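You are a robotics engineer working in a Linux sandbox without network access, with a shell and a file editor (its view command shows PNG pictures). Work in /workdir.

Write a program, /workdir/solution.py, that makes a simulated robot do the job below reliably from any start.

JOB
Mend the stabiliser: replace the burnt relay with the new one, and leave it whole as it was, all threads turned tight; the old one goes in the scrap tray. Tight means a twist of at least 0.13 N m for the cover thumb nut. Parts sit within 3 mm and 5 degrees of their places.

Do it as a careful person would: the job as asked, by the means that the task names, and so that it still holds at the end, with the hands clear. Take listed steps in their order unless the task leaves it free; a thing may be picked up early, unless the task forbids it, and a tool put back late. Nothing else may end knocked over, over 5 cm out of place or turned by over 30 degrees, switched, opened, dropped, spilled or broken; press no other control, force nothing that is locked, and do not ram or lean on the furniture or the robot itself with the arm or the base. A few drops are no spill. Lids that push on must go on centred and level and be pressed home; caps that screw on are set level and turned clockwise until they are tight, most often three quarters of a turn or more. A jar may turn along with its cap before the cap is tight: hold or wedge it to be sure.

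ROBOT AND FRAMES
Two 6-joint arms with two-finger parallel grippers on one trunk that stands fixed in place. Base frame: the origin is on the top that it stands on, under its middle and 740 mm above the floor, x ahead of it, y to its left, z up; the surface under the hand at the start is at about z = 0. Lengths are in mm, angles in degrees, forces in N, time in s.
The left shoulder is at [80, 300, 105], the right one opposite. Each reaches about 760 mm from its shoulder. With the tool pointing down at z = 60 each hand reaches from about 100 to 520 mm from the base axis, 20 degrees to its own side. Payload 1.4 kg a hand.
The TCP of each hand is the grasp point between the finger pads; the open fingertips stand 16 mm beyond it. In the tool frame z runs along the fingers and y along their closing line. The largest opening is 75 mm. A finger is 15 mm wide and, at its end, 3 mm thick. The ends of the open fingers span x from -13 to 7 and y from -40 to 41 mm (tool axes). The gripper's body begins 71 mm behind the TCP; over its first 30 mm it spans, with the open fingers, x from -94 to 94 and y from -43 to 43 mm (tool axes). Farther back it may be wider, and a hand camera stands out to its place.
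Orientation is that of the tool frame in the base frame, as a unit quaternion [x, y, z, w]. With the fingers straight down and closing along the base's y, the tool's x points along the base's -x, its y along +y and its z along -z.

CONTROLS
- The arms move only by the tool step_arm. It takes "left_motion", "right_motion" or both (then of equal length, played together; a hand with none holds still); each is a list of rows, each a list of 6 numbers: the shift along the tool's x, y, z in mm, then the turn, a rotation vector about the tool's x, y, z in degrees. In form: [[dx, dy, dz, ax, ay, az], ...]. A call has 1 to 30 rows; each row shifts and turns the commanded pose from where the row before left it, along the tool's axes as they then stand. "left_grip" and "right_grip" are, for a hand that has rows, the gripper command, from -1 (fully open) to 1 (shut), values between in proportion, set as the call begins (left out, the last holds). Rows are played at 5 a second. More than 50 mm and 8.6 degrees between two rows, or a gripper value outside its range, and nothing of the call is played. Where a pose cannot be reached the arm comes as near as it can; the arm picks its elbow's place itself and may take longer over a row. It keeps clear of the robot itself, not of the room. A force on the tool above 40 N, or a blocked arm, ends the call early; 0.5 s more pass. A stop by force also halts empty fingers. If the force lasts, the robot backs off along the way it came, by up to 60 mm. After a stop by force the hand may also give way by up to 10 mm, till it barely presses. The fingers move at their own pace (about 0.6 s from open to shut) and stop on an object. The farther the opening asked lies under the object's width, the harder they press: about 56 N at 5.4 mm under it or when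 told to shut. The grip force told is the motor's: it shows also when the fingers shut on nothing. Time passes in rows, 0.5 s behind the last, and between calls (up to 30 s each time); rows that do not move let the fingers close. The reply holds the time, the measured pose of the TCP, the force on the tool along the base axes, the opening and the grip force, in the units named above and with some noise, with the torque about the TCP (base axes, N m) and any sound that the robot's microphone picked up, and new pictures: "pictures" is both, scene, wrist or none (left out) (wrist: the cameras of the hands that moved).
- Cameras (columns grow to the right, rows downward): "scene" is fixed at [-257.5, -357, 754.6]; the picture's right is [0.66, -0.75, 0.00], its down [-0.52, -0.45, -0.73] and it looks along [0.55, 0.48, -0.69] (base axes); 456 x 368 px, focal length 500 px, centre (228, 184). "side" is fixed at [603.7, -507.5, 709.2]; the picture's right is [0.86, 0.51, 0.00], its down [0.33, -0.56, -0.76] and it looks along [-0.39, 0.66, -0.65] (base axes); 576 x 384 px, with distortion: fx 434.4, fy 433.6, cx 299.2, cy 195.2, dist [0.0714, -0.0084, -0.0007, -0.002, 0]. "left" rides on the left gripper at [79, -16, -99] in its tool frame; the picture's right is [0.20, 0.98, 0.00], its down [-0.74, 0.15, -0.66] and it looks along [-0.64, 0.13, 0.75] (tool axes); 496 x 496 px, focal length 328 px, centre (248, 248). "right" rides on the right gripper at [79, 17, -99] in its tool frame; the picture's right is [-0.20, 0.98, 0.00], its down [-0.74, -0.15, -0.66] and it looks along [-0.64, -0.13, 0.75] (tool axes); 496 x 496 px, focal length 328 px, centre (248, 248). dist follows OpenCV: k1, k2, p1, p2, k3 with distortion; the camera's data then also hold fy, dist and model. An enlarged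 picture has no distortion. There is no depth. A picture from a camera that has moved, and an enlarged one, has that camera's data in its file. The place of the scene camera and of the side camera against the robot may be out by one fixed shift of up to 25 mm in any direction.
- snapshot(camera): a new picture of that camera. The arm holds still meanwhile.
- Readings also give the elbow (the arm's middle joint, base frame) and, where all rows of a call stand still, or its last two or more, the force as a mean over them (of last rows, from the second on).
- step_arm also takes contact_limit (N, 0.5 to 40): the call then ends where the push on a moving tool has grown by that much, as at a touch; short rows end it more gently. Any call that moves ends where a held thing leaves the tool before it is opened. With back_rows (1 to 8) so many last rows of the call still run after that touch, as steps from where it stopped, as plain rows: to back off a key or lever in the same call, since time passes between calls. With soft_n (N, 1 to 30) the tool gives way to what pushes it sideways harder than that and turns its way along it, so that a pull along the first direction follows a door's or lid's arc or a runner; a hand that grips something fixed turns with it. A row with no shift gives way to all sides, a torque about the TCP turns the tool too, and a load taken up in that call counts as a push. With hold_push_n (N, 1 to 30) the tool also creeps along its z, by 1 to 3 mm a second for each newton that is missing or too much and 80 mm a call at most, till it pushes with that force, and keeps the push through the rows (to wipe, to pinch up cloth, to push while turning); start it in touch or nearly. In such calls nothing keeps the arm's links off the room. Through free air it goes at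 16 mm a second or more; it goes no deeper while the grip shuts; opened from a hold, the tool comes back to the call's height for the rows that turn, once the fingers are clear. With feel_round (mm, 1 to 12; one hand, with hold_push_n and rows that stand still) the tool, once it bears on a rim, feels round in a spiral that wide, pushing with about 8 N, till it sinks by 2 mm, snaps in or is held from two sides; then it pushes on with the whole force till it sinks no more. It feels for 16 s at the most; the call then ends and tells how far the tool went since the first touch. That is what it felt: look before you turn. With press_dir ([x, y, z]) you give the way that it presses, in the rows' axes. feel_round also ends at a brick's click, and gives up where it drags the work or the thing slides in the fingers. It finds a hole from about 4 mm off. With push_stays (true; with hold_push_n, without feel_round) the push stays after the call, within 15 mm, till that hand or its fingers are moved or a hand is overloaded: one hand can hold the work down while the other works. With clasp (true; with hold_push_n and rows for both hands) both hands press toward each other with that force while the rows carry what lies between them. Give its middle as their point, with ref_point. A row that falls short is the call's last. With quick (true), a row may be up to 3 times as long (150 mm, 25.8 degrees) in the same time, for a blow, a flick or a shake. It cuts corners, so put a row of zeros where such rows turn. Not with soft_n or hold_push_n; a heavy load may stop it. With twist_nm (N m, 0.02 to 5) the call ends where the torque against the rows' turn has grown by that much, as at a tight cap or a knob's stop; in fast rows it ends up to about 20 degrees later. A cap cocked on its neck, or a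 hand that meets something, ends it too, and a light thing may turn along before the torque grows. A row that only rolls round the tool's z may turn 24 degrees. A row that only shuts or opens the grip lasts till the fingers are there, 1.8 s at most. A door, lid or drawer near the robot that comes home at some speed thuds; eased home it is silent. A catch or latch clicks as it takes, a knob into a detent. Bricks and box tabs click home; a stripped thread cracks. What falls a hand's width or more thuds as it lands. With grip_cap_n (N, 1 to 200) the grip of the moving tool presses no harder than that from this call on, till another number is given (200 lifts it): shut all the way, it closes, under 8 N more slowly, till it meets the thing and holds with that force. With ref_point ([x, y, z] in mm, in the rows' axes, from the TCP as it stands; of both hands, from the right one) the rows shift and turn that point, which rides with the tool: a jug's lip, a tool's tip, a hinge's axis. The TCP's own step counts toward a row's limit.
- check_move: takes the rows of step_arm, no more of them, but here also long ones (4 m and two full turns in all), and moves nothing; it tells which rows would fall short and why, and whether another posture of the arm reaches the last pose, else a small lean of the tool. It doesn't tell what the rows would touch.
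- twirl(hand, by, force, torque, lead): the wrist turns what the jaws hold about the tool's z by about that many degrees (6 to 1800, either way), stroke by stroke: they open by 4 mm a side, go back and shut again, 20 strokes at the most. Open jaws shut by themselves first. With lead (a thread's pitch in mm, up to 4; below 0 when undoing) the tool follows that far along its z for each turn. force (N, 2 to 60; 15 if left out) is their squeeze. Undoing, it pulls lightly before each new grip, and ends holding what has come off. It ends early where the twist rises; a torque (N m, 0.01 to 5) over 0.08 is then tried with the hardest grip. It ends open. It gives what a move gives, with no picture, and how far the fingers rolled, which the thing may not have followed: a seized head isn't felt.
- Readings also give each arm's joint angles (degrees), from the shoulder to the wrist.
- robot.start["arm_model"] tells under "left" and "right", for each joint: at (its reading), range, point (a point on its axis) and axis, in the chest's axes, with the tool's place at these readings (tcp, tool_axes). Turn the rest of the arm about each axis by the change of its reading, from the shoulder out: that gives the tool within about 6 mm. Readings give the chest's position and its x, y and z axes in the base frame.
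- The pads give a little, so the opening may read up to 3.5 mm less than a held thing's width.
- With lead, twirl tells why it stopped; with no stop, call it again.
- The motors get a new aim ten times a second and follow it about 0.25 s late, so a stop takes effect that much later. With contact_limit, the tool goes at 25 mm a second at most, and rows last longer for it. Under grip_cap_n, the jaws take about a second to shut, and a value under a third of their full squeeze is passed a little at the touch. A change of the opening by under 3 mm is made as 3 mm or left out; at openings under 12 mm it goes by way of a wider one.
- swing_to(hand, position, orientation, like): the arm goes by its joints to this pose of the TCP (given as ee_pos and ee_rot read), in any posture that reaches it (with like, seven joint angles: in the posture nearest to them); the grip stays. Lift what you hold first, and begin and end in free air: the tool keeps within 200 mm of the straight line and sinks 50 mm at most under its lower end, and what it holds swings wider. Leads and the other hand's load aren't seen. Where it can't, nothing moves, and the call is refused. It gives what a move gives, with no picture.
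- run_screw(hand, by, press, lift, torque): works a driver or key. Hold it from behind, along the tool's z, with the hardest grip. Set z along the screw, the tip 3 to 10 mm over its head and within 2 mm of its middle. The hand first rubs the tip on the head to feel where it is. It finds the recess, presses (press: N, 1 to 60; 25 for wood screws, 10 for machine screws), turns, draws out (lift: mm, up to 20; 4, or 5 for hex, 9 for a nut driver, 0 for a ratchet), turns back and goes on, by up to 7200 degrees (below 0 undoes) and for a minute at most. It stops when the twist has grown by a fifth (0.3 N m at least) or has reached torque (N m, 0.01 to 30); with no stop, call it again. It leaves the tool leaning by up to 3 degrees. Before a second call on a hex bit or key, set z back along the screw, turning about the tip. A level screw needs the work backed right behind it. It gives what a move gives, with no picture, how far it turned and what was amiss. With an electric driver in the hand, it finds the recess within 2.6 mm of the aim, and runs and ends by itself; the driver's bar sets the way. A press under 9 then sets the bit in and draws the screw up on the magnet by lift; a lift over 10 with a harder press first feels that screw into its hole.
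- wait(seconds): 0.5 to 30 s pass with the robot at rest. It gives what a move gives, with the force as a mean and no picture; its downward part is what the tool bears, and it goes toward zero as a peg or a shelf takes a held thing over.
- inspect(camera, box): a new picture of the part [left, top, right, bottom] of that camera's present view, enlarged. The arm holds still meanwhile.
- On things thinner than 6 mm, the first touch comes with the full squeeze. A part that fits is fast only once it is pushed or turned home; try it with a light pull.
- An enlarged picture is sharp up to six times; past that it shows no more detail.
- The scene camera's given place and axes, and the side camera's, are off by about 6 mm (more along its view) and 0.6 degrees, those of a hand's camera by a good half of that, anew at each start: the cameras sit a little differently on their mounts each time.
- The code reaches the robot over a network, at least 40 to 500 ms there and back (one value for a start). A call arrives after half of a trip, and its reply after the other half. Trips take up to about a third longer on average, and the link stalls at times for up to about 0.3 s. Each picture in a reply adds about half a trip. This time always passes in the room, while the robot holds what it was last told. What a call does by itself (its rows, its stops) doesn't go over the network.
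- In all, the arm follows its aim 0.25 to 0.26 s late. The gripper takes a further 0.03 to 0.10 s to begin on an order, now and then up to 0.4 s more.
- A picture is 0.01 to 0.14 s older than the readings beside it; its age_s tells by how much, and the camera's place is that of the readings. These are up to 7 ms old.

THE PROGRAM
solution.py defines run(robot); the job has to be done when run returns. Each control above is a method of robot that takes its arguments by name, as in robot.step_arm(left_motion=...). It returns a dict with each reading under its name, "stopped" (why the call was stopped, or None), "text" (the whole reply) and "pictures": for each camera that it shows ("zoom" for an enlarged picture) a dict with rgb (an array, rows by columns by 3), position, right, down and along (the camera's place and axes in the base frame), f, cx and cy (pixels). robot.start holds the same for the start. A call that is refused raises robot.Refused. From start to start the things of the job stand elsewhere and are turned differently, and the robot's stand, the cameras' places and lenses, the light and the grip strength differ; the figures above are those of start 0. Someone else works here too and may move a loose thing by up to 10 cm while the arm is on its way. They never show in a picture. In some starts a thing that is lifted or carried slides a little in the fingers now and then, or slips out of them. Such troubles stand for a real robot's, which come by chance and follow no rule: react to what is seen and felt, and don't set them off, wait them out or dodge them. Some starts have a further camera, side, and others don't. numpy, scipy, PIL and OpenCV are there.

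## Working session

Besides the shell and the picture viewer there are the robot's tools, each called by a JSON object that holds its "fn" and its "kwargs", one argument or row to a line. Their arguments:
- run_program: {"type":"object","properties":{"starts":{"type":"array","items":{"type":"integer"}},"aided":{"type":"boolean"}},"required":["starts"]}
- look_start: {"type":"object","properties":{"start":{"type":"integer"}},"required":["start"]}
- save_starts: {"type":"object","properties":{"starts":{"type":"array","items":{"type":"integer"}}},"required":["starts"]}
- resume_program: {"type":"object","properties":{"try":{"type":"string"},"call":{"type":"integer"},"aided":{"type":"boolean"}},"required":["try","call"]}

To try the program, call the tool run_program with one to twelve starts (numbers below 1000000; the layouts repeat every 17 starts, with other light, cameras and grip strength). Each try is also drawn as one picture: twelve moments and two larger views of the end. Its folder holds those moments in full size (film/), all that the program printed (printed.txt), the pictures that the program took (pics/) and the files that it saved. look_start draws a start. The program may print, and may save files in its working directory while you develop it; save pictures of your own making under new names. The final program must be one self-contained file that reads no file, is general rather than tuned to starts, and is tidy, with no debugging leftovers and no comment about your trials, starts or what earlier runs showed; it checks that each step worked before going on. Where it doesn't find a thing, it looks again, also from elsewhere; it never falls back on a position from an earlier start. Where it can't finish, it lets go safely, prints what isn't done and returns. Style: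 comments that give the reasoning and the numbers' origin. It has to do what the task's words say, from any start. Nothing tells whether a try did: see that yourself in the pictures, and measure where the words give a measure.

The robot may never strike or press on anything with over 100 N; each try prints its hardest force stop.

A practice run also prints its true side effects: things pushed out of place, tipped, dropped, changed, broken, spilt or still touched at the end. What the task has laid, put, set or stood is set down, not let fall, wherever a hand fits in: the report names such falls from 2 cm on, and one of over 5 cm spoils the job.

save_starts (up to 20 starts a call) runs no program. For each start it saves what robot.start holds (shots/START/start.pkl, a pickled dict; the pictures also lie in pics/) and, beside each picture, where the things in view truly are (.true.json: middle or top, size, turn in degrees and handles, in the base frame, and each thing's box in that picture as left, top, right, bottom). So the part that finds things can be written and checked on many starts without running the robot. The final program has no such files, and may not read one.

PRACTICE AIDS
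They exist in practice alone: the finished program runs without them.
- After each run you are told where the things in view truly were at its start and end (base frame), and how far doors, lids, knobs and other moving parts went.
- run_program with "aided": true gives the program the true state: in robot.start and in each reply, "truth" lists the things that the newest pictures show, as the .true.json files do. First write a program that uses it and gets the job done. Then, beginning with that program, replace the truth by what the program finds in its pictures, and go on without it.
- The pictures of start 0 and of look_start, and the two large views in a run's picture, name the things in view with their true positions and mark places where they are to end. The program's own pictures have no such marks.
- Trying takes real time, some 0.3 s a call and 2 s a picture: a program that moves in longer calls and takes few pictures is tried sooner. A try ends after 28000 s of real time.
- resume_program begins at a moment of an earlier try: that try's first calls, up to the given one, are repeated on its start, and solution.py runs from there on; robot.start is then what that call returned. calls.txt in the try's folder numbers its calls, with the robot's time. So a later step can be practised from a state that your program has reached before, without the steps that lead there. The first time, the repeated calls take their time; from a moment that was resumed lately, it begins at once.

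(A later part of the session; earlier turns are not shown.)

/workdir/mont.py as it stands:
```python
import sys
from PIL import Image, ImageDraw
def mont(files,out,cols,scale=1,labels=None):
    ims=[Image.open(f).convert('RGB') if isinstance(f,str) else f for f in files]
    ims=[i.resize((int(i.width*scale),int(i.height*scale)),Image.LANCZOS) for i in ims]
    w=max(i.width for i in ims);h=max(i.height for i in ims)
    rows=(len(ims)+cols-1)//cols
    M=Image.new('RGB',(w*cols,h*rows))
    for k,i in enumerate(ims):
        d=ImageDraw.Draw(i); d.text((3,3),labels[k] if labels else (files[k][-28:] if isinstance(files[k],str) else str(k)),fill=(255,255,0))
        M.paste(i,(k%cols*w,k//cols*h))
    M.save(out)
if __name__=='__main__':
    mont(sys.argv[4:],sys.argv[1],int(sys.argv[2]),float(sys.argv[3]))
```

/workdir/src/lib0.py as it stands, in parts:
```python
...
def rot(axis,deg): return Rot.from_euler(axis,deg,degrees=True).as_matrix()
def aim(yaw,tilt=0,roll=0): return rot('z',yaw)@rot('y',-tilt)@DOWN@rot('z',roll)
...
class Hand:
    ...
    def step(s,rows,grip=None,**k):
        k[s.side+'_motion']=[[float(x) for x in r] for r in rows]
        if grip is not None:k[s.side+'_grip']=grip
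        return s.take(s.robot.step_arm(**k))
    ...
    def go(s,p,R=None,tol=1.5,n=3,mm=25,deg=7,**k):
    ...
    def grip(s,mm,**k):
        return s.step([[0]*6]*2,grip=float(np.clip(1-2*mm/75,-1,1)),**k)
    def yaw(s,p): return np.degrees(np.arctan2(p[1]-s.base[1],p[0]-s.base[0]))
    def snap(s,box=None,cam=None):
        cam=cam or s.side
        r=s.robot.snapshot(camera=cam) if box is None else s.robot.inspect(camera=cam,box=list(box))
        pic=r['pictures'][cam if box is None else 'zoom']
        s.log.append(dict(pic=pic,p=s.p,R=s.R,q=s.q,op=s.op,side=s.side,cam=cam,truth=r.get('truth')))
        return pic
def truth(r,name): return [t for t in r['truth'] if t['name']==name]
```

View /workdir/v/a.png

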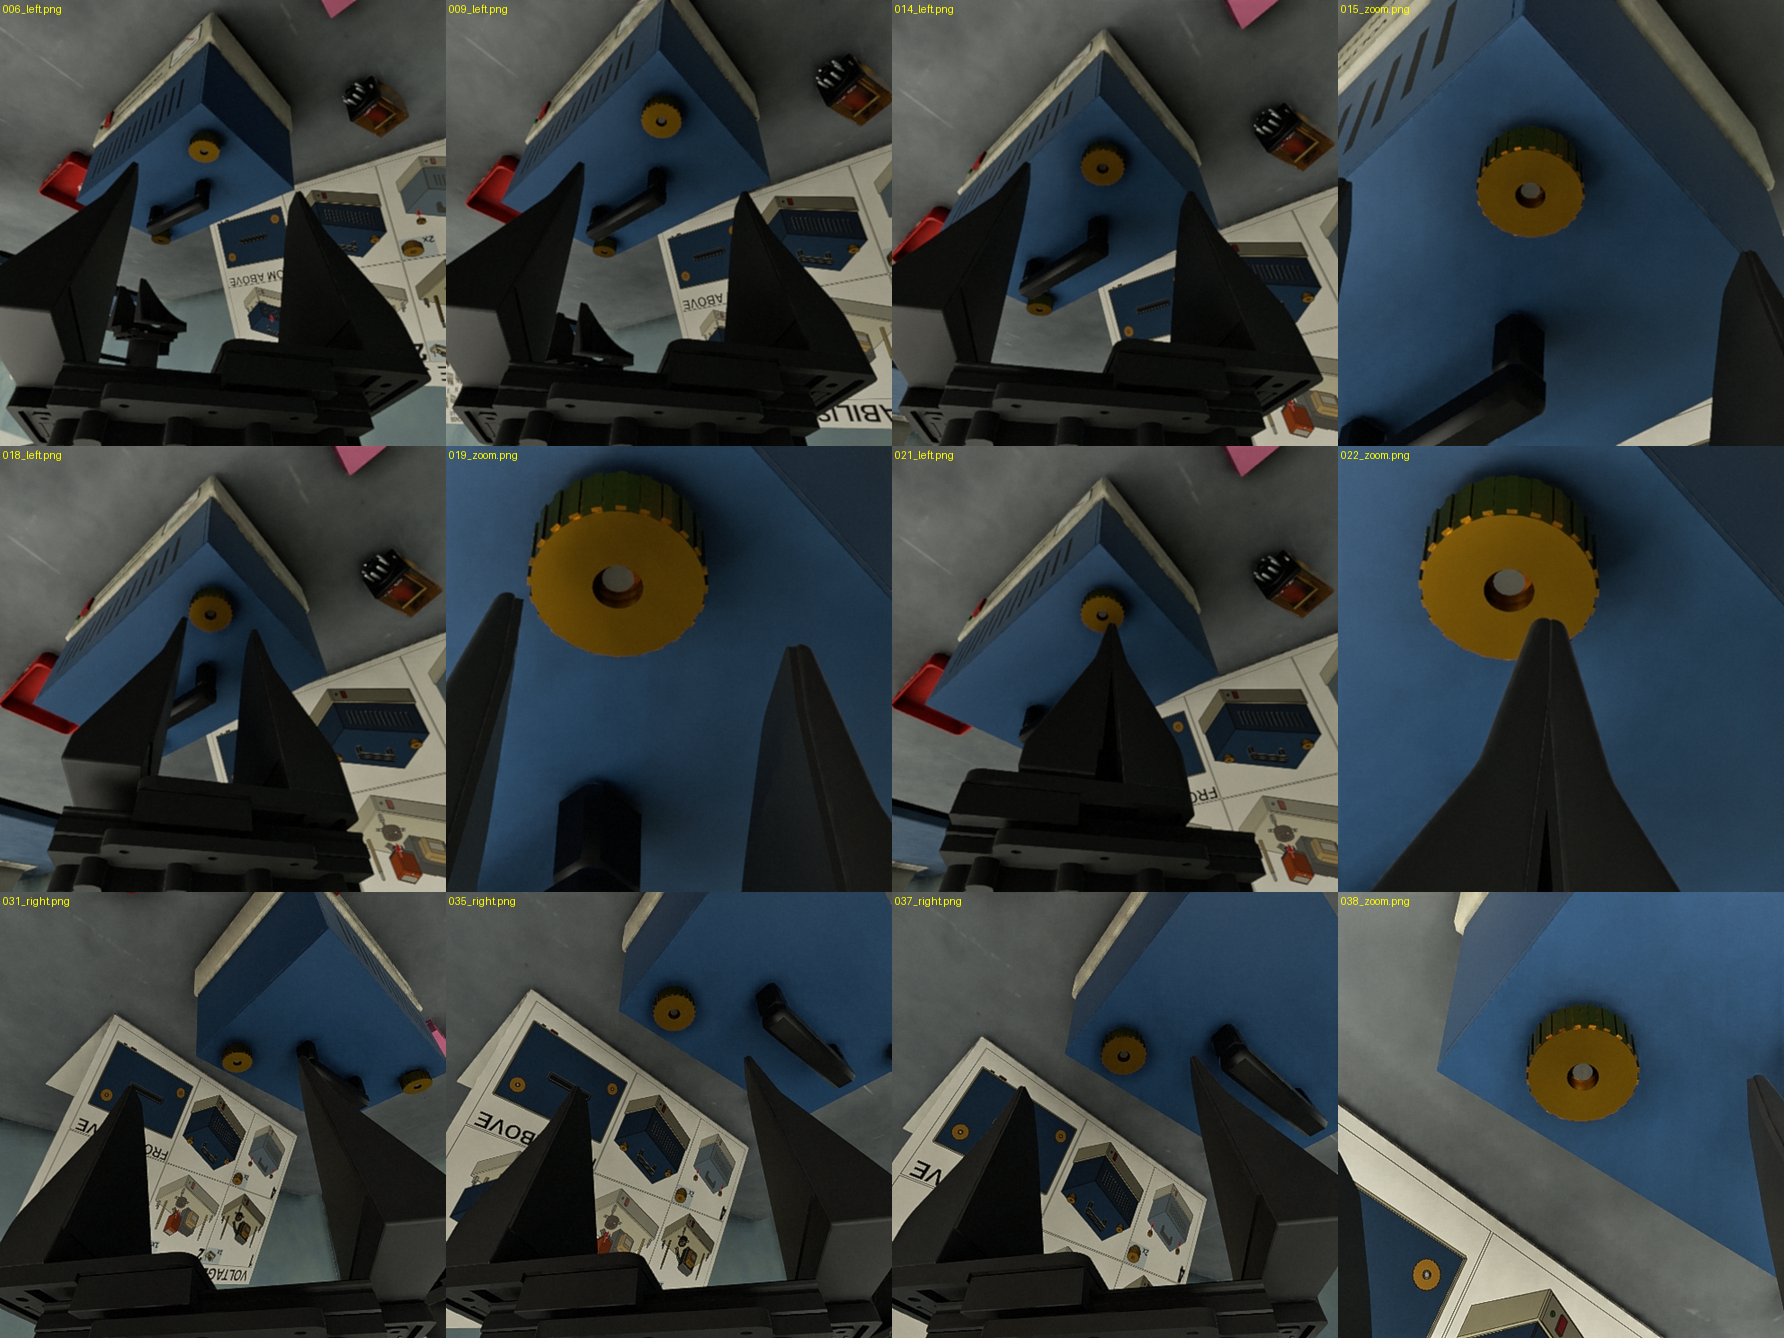

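```bash
cd /workdir; cat > viz.py <<'E'
import numpy as np, cv2, pickle
from PIL import Image
from mont import mont
def camR(p): return np.array([p['right'],p['down'],p['along']],float)
def proj(p,X):
    c=(np.asarray(X,float)-p['position'])@camR(p).T
    return c[...,:2]/c[...,2:]*p['f']+[p['cx'],p['cy']]
def box_edges(c,s):
    c=np.array(c,float);h=np.array(s)/2;E=[]
    for a in range(3):
        b,d=(a+1)%3,(a+2)%3
        for u in(-1,1):
            for v in(-1,1):
                p=np.zeros(3);p[b]=u;p[d]=v;q=p.copy();p[a]=-1;q[a]=1
                E.append(np.linspace(c+p*h,c+q*h,20))
    return E
def circ(c,r,n=40):
    t=np.linspace(0,2*np.pi,n);return np.c_[c[0]+r*np.cos(t),c[1]+r*np.sin(t),np.full(n,c[2])]
def draw(im,uvs,col=(0,255,0),sc=1):
    for uv in uvs:
        uv=uv[np.all(np.abs(uv)<5000,1)]
        if len(uv)>1:cv2.polylines(im,[np.int32(((uv+.5)*sc-.5)*16)],False,col,1,cv2.LINE_AA,4)
    return im
E
python3 - <<'E'
from viz import *
log=pickle.load(open('runs/004_start0/log.pkl','rb'))
ims=[]
for k in (0,2,8,10,4,7):
    l=log[k];p=l['pic'];im=p['rgb'].copy()
    E=box_edges([253,10,84],[122,186,76])+box_edges([253,10,23],[128,192,46])+[circ([217,82,135],11),circ([289,-62,135],11)]
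    draw(im,[proj(p,e) for e in E])
    for sgn in(-1,1):
        y=sgn*l['op']/2
        draw(im,[proj(p,l['p']+np.array([[-3,y,16],[3,y,16],[7,y,0],[-7,y,0],[-3,y,16]])@l['R'].T)],(255,0,0))
    ims.append(Image.fromarray(im))
    print(l['side'],(p['position']-l['p'])@l['R'],p['f'],p['cx'],p['cy'])
mont(ims,'v/a.png',3)
E
```

```text
left [ 79.48187448 -15.78846002 -98.30862708] 328.3 248.0 248.0
left [ 78.94715954 -15.73905509 -98.02146778] 328.3 248.0 248.0
right [ 78.32045964  16.10004999 -99.67027637] 328.3 248.0 248.0
right [ 77.76244823  16.46154833 -99.63889337] 328.3 248.0 248.0
left [ 79.04862822 -15.68891214 -98.2398718 ] 328.3 248.0 248.0
left [ 79.17165974 -15.64799697 -98.2574602 ] 1357.2 248.0 405.1
```

View /workdir/v/a.png

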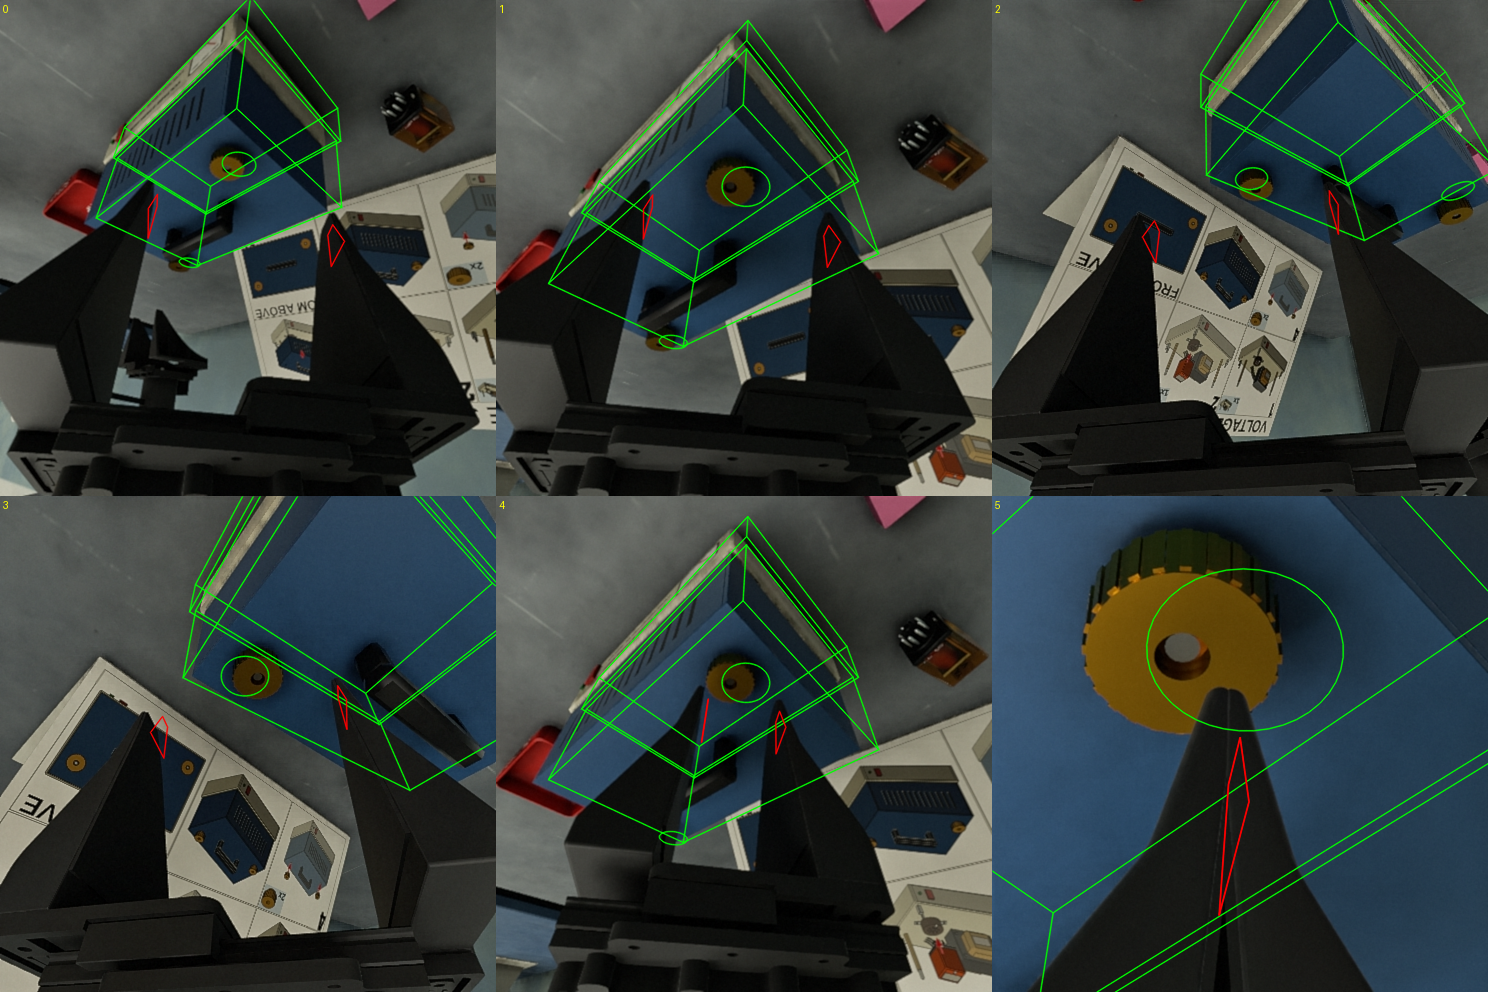

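```bash
cd /workdir; python3 - <<'E'
from viz import *
ims=[];lab=[]
for i in range(1,9):
    d=pickle.load(open(f'shots/{i}/start.pkl','rb'))
    for s in('left',):
        p=d['pictures'][s];im=(255*(p['rgb']/255.)**.5).astype(np.uint8)
        R=__import__('scipy.spatial.transform').spatial.transform.Rotation.from_quat(d[s+'_ee_rot']).as_matrix();P=np.array(d[s+'_ee_pos'])
        for sgn in(-1,1):
            y=sgn*37.5
            draw(im,[proj(p,P+np.array([[-3,y,16],[3,y,16],[7,y,0],[-7,y,0],[-3,y,16]])@R.T)],(255,0,0))
        ims.append(Image.fromarray(im));lab.append(str(i))
mont(ims,'v/a.png',4,.85,lab)
for i in range(17):
    d=pickle.load(open(f'shots/{i}/start.pkl','rb'))
    o=[]
    for s in('left','right'):
        p=d['pictures'][s]
        R=__import__('scipy.spatial.transform').spatial.transform.Rotation.from_quat(d[s+'_ee_rot']).as_matrix();P=np.array(d[s+'_ee_pos'])
        o+=[np.round((p['position']-P)@R,1),np.round(np.array(p['along'])@R,3),p['f'],p['cx'],p['rgb'].shape[0],'dist' in p]
    print(i,*o,'dist' in d['pictures']['scene'])
E
```

```text
0 [ 78.5 -16.1 -98.3] [-0.643  0.132  0.754] 328.3 248.0 496 False [ 78.7  17.  -99.8] [-0.643 -0.135  0.754] 328.3 248.0 496 False False
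1 [ 79.3 -16.4 -98.6] [-0.642  0.133  0.755] 328.3 248.0 496 False [ 79.3  16.3 -99.8] [-0.642 -0.133  0.755] 328.3 248.0 496 False False
2 [ 78.8 -16.4 -98.3] [-0.643  0.131  0.754] 328.3 248.0 496 False [ 76.6  15.6 -97. ] [-0.644 -0.134  0.753] 328.3 248.0 496 False False
3 [ 78.9 -16.4 -98.7] [-0.643  0.132  0.754] 328.3 248.0 496 False [ 78.6  16.5 -99.6] [-0.643 -0.135  0.754] 328.3 248.0 496 False False
4 [ 79.6 -16.4 -98.2] [-0.642  0.135  0.755] 328.3 248.0 496 False [ 79.5  15.9 -99.5] [-0.643 -0.132  0.754] 328.3 248.0 496 False False
5 [ 78.6 -16.2 -97.9] [-0.643  0.134  0.754] 328.3 248.0 496 False [ 78.7  16.8 -99.7] [-0.644 -0.133  0.754] 328.3 248.0 496 False False
6 [ 79.1 -17.1 -98.5] [-0.643  0.134  0.754] 328.3 248.0 496 False [ 78.9  15.8 -99.6] [-0.643 -0.133  0.754] 328.3 248.0 496 False False
7 [ 79.4 -16.6 -98.3] [-0.643  0.134  0.754] 328.3 248.0 496 False [ 79.3  16.  -99.7] [-0.643 -0.133  0.754] 328.3 248.0 496 False False
8 [ 78.4 -16.1 -98.5] [-0.642  0.133  0.755] 328.3 248.0 496 False [ 78.8  16.6 -99.6] [-0.643 -0.133  0.754] 328.3 248.0 496 False False
9 [ 78.8 -16.1 -98.4] [-0.643  0.132  0.754] 328.3 248.0 496 False [ 79.3  16.9 -99.5] [-0.643 -0.134  0.754] 328.3 248.0 496 False False
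10 [ 79.3 -16.2 -98.7] [-0.642  0.133  0.755] 328.3 248.0 496 False [ 79.4  16.4 -99.5] [-0.642 -0.133  0.755] 328.3 248.0 496 False False
11 [ 78.6 -15.9 -98.2] [-0.643  0.131  0.754] 328.3 248.0 496 False [ 79.   17.  -99.5] [-0.642 -0.136  0.755] 328.3 248.0 496 False False
12 [ 79.2 -16.  -98.5] [-0.644  0.132  0.753] 328.3 248.0 496 False [ 79.3  17.  -99.3] [-0.643 -0.135  0.754] 328.3 248.0 496 False False
13 [ 79.  -16.  -98.7] [-0.643  0.132  0.754] 328.3 248.0 496 False [ 79.2  16.6 -99.7] [-0.643 -0.134  0.755] 328.3 248.0 496 False False
14 [ 78.8 -16.7 -98.1] [-0.643  0.134  0.754] 328.3 248.0 496 False [ 78.5  16.2 -99.5] [-0.643 -0.134  0.754] 328.3 248.0 496 False False
15 [ 79.4 -16.7 -98.4] [-0.642  0.133  0.755] 328.3 248.0 496 False [ 79.5  16.2 -99.3] [-0.643 -0.135  0.754] 328.3 248.0 496 False False
16 [ 79.  -16.  -99.1] [-0.642  0.133  0.755] 328.3 248.0 496 False [ 79.3  16.4 -99.8] [-0.642 -0.133  0.755] 328.3 248.0 496 False False
```

View /workdir/v/a.png

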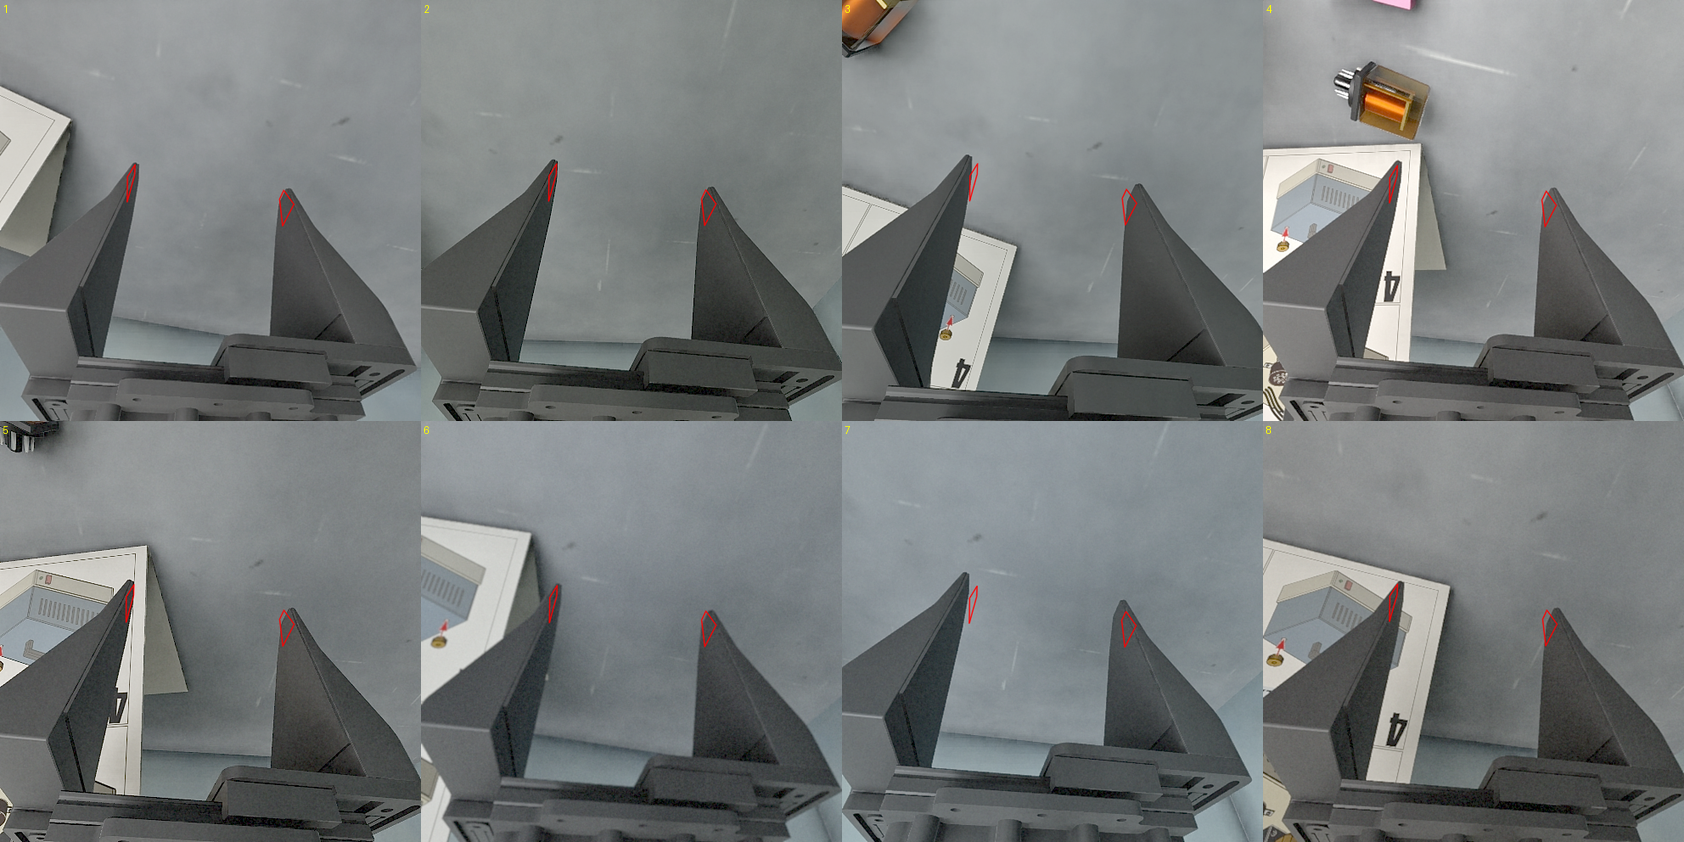

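```bash
cd /workdir; cat > src/e2.py <<'E'
def run(robot):
    log=[]
    L=Hand(robot,'left',log);Rr=Hand(robot,'right',log)
    c0=np.array(truth(robot.start,'voltage stabiliser')[0]['centre'])
    rng=np.random.default_rng(1)
    for H,sg in ((L,1),(Rr,-1)):
        home=np.r_[H.base+[200,sg*100],120]
        H.go(np.r_[H.base+[220,0],150],aim(0,0),n=1)
        H.go(home,aim(sg*40,0),n=1)
        for op in (75,50,25,0):
            H.grip(op);H.step([[0]*6]*2);H.snap();log[-1]['tag']='finger'
        H.snap([188,150,308,270]);log[-1]['tag']='fingerzoom'
        H.grip(75)
        if sg==1:
          for ro in (0,50,100):
            H.go(home,aim(sg*40,0,ro),n=1)
            p=robot.start['pictures']['scene']
            c=(H.p+[0,0,20]-p['position'])@np.array([p['right'],p['down'],p['along']]).T
            u,v=c[:2]/c[2]*p['f']+[p['cx'],p['cy']]
            try: H.snap([int(u-45),int(v-40),int(u+45),int(v+40)],'scene');log[-1]['tag']='scene'
            except Exception as e: print(e)
        y=H.yaw(c0);d=np.linalg.norm(c0[:2]-H.base)
        H.go(np.r_[H.base+[200,0],220],aim(0,20),n=1)
        for k in range(20):
            if k<5: r,z,t,ro,dy,side=d-110,200,15,(0,-40,40,-20,20)[k],0,0
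            else:
                t=rng.uniform(8,35);z=rng.uniform(185,185+t*2.5);r=d-rng.uniform(20,130);ro=rng.uniform(-25,25);dy=rng.uniform(-12,12);side=rng.uniform(-15,15)
            p=np.r_[H.base+r*np.array([np.cos(np.radians(y+dy)),np.sin(np.radians(y+dy))]),z]
            H.go(p,aim(y+dy,t)@rot('x',side)@rot('z',ro),n=1);H.step([[0]*6]);H.snap();log[-1]['tag']='view'
        H.go(np.r_[H.base+[200,0],220],aim(0,20),n=1)
    pickle.dump(log,open('log.pkl','wb'))
E
cat src/lib0.py src/e2.py > solution.py
```

```text
(no output)
```

{"fn": "run_program", "kwargs": {
  "starts": [0,3,7,9],
  "aided": true
}}

```text
start 0: the program ran to its end; ended at 215 s after 162 calls; force stops 0; side effects: none; picture: runs/005_start0/film.png
truly, at the start (base frame, mm): stabiliser cover middle [253.0, 10.0, 99.0], turned -90.0 degrees; new relay middle [359.0, 175.0, 18.0], turned 20.0 degrees; cover thumb nut middle [289.0, -62.0, 129.0], turned -90.0 degrees; cover thumb nut middle [217.0, 82.0, 129.0], turned -90.0 degrees; scrap top [238.0, -220.0, 4.0], turned -90.0 degrees; scrap tray middle [238.0, -220.0, 13.0], turned -90.0 degrees; relay holder middle [223.0, 210.0, 10.0], turned -90.0 degrees; leaflet middle [547.0, 65.0, 133.0], turned -99.0 degrees; voltage stabiliser middle [253.0, 10.0, 67.0], turned -90.0 degrees
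truly, at the end (base frame, mm): stabiliser cover middle [253.0, 10.0, 99.0], turned -90.0 degrees; new relay middle [359.0, 175.0, 18.0], turned 20.0 degrees; cover thumb nut middle [289.0, -62.0, 129.0], turned -90.0 degrees; cover thumb nut middle [217.0, 82.0, 129.0], turned -90.0 degrees; scrap top [238.0, -220.0, 4.0], turned -90.0 degrees; scrap tray middle [238.0, -220.0, 13.0], turned -90.0 degrees; relay holder middle [223.0, 210.0, 10.0], turned -90.0 degrees; voltage stabiliser middle [253.0, 10.0, 67.0], turned -90.0 degrees; leaflet middle [547.0, 65.0, 133.0], turned -99.0 degrees

start 3: the program ran to its end; ended at 185 s after 162 calls; force stops 0; side effects: none; picture: runs/005_start3/film.png
truly, at the start (base frame, mm): stabiliser cover middle [253.0, 10.0, 99.0], turned -90.0 degrees; new relay middle [355.0, 173.0, 18.0], turned 133.0 degrees; cover thumb nut middle [289.0, -62.0, 129.0], turned -90.0 degrees; cover thumb nut middle [217.0, 82.0, 129.0], turned -90.0 degrees; scrap top [238.0, -220.0, 4.0], turned -90.0 degrees; scrap tray middle [238.0, -220.0, 13.0], turned -90.0 degrees; relay holder middle [223.0, 210.0, 10.0], turned -90.0 degrees; leaflet middle [571.0, 52.0, 133.0], turned -110.0 degrees; voltage stabiliser middle [253.0, 10.0, 67.0], turned -90.0 degrees
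truly, at the end (base frame, mm): stabiliser cover middle [253.0, 10.0, 99.0], turned -90.0 degrees; new relay middle [355.0, 173.0, 18.0], turned 133.0 degrees; cover thumb nut middle [289.0, -62.0, 129.0], turned -90.0 degrees; cover thumb nut middle [217.0, 82.0, 129.0], turned -90.0 degrees; scrap top [238.0, -220.0, 4.0], turned -90.0 degrees; relay holder middle [223.0, 210.0, 10.0], turned -90.0 degrees; scrap tray middle [238.0, -220.0, 13.0], turned -90.0 degrees; voltage stabiliser middle [253.0, 10.0, 67.0], turned -90.0 degrees; leaflet middle [571.0, 52.0, 133.0], turned -110.0 degrees

start 7: the program ran to its end; ended at 185 s after 162 calls; force stops 0; side effects: none; picture: runs/005_start7/film.png
truly, at the start (base frame, mm): stabiliser cover middle [253.0, -90.0, 99.0], turned -90.0 degrees; new relay middle [229.0, 220.0, 18.0], turned 128.0 degrees; cover thumb nut middle [289.0, -162.0, 129.0], turned -90.0 degrees; cover thumb nut middle [217.0, -18.0, 129.0], turned -90.0 degrees; scrap top [238.0, -320.0, 4.0], turned -90.0 degrees; leaflet middle [522.0, -188.0, 133.0], turned -74.0 degrees; scrap tray middle [238.0, -320.0, 13.0], turned -90.0 degrees; voltage stabiliser middle [253.0, -90.0, 67.0], turned -90.0 degrees; relay holder middle [223.0, 110.0, 10.0], turned -90.0 degrees
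truly, at the end (base frame, mm): stabiliser cover middle [253.0, -90.0, 99.0], turned -90.0 degrees; new relay middle [229.0, 220.0, 18.0], turned 128.0 degrees; cover thumb nut middle [289.0, -162.0, 129.0], turned -90.0 degrees; cover thumb nut middle [217.0, -18.0, 129.0], turned -90.0 degrees; scrap top [238.0, -320.0, 4.0], turned -90.0 degrees; scrap tray middle [238.0, -320.0, 13.0], turned -90.0 degrees; voltage stabiliser middle [253.0, -90.0, 67.0], turned -90.0 degrees; relay holder middle [223.0, 110.0, 10.0], turned -90.0 degrees; leaflet middle [522.0, -188.0, 133.0], turned -74.0 degrees
-99 is not a number from 0 to 456
-100 is not a number from 0 to 456
-99 is not a number from 0 to 456

start 9: the program ran to its end; ended at 153 s after 162 calls; force stops 0; side effects: none; picture: runs/005_start9/film.png
truly, at the start (base frame, mm): stabiliser cover middle [253.0, 10.0, 99.0], turned -90.0 degrees; new relay middle [303.0, 280.0, 18.0], turned 1.0 degrees; cover thumb nut middle [289.0, -62.0, 129.0], turned -90.0 degrees; cover thumb nut middle [217.0, 82.0, 129.0], turned -90.0 degrees; scrap top [238.0, -220.0, 4.0], turned -90.0 degrees; scrap tray middle [238.0, -220.0, 13.0], turned -90.0 degrees; relay holder middle [223.0, 210.0, 10.0], turned -90.0 degrees; voltage stabiliser middle [253.0, 10.0, 67.0], turned -90.0 degrees; leaflet middle [601.0, -28.0, 133.0], turned -97.0 degrees
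truly, at the end (base frame, mm): stabiliser cover middle [253.0, 10.0, 99.0], turned -90.0 degrees; new relay middle [303.0, 280.0, 18.0], turned 1.0 degrees; cover thumb nut middle [289.0, -62.0, 129.0], turned -90.0 degrees; cover thumb nut middle [217.0, 82.0, 129.0], turned -90.0 degrees; scrap top [238.0, -220.0, 4.0], turned -90.0 degrees; scrap tray middle [238.0, -220.0, 13.0], turned -90.0 degrees; relay holder middle [223.0, 210.0, 10.0], turned -90.0 degrees; voltage stabiliser middle [253.0, 10.0, 67.0], turned -90.0 degrees; leaflet middle [601.0, -28.0, 133.0], turned -97.0 degrees
```

```bash
cd /workdir; python3 - <<'E'
from viz import *
ims=[]
for r in ('005_start0','005_start9'):
  log=pickle.load(open(f'runs/{r}/log.pkl','rb'))
  for l in log:
    if l['tag']=='scene':
        p=l['pic'];im=(255*(p['rgb']/255.)**.5).astype(np.uint8)
        ims.append(Image.fromarray(im))
log=pickle.load(open(f'runs/005_start9/log.pkl','rb'))
for l in log[:5]:
        p=l['pic'];im=(255*(p['rgb']/255.)**.5).astype(np.uint8)
        ims.append(Image.fromarray(im))
mont(ims,'v/a.png',4,.9)
E
```

```text
(no output)
```

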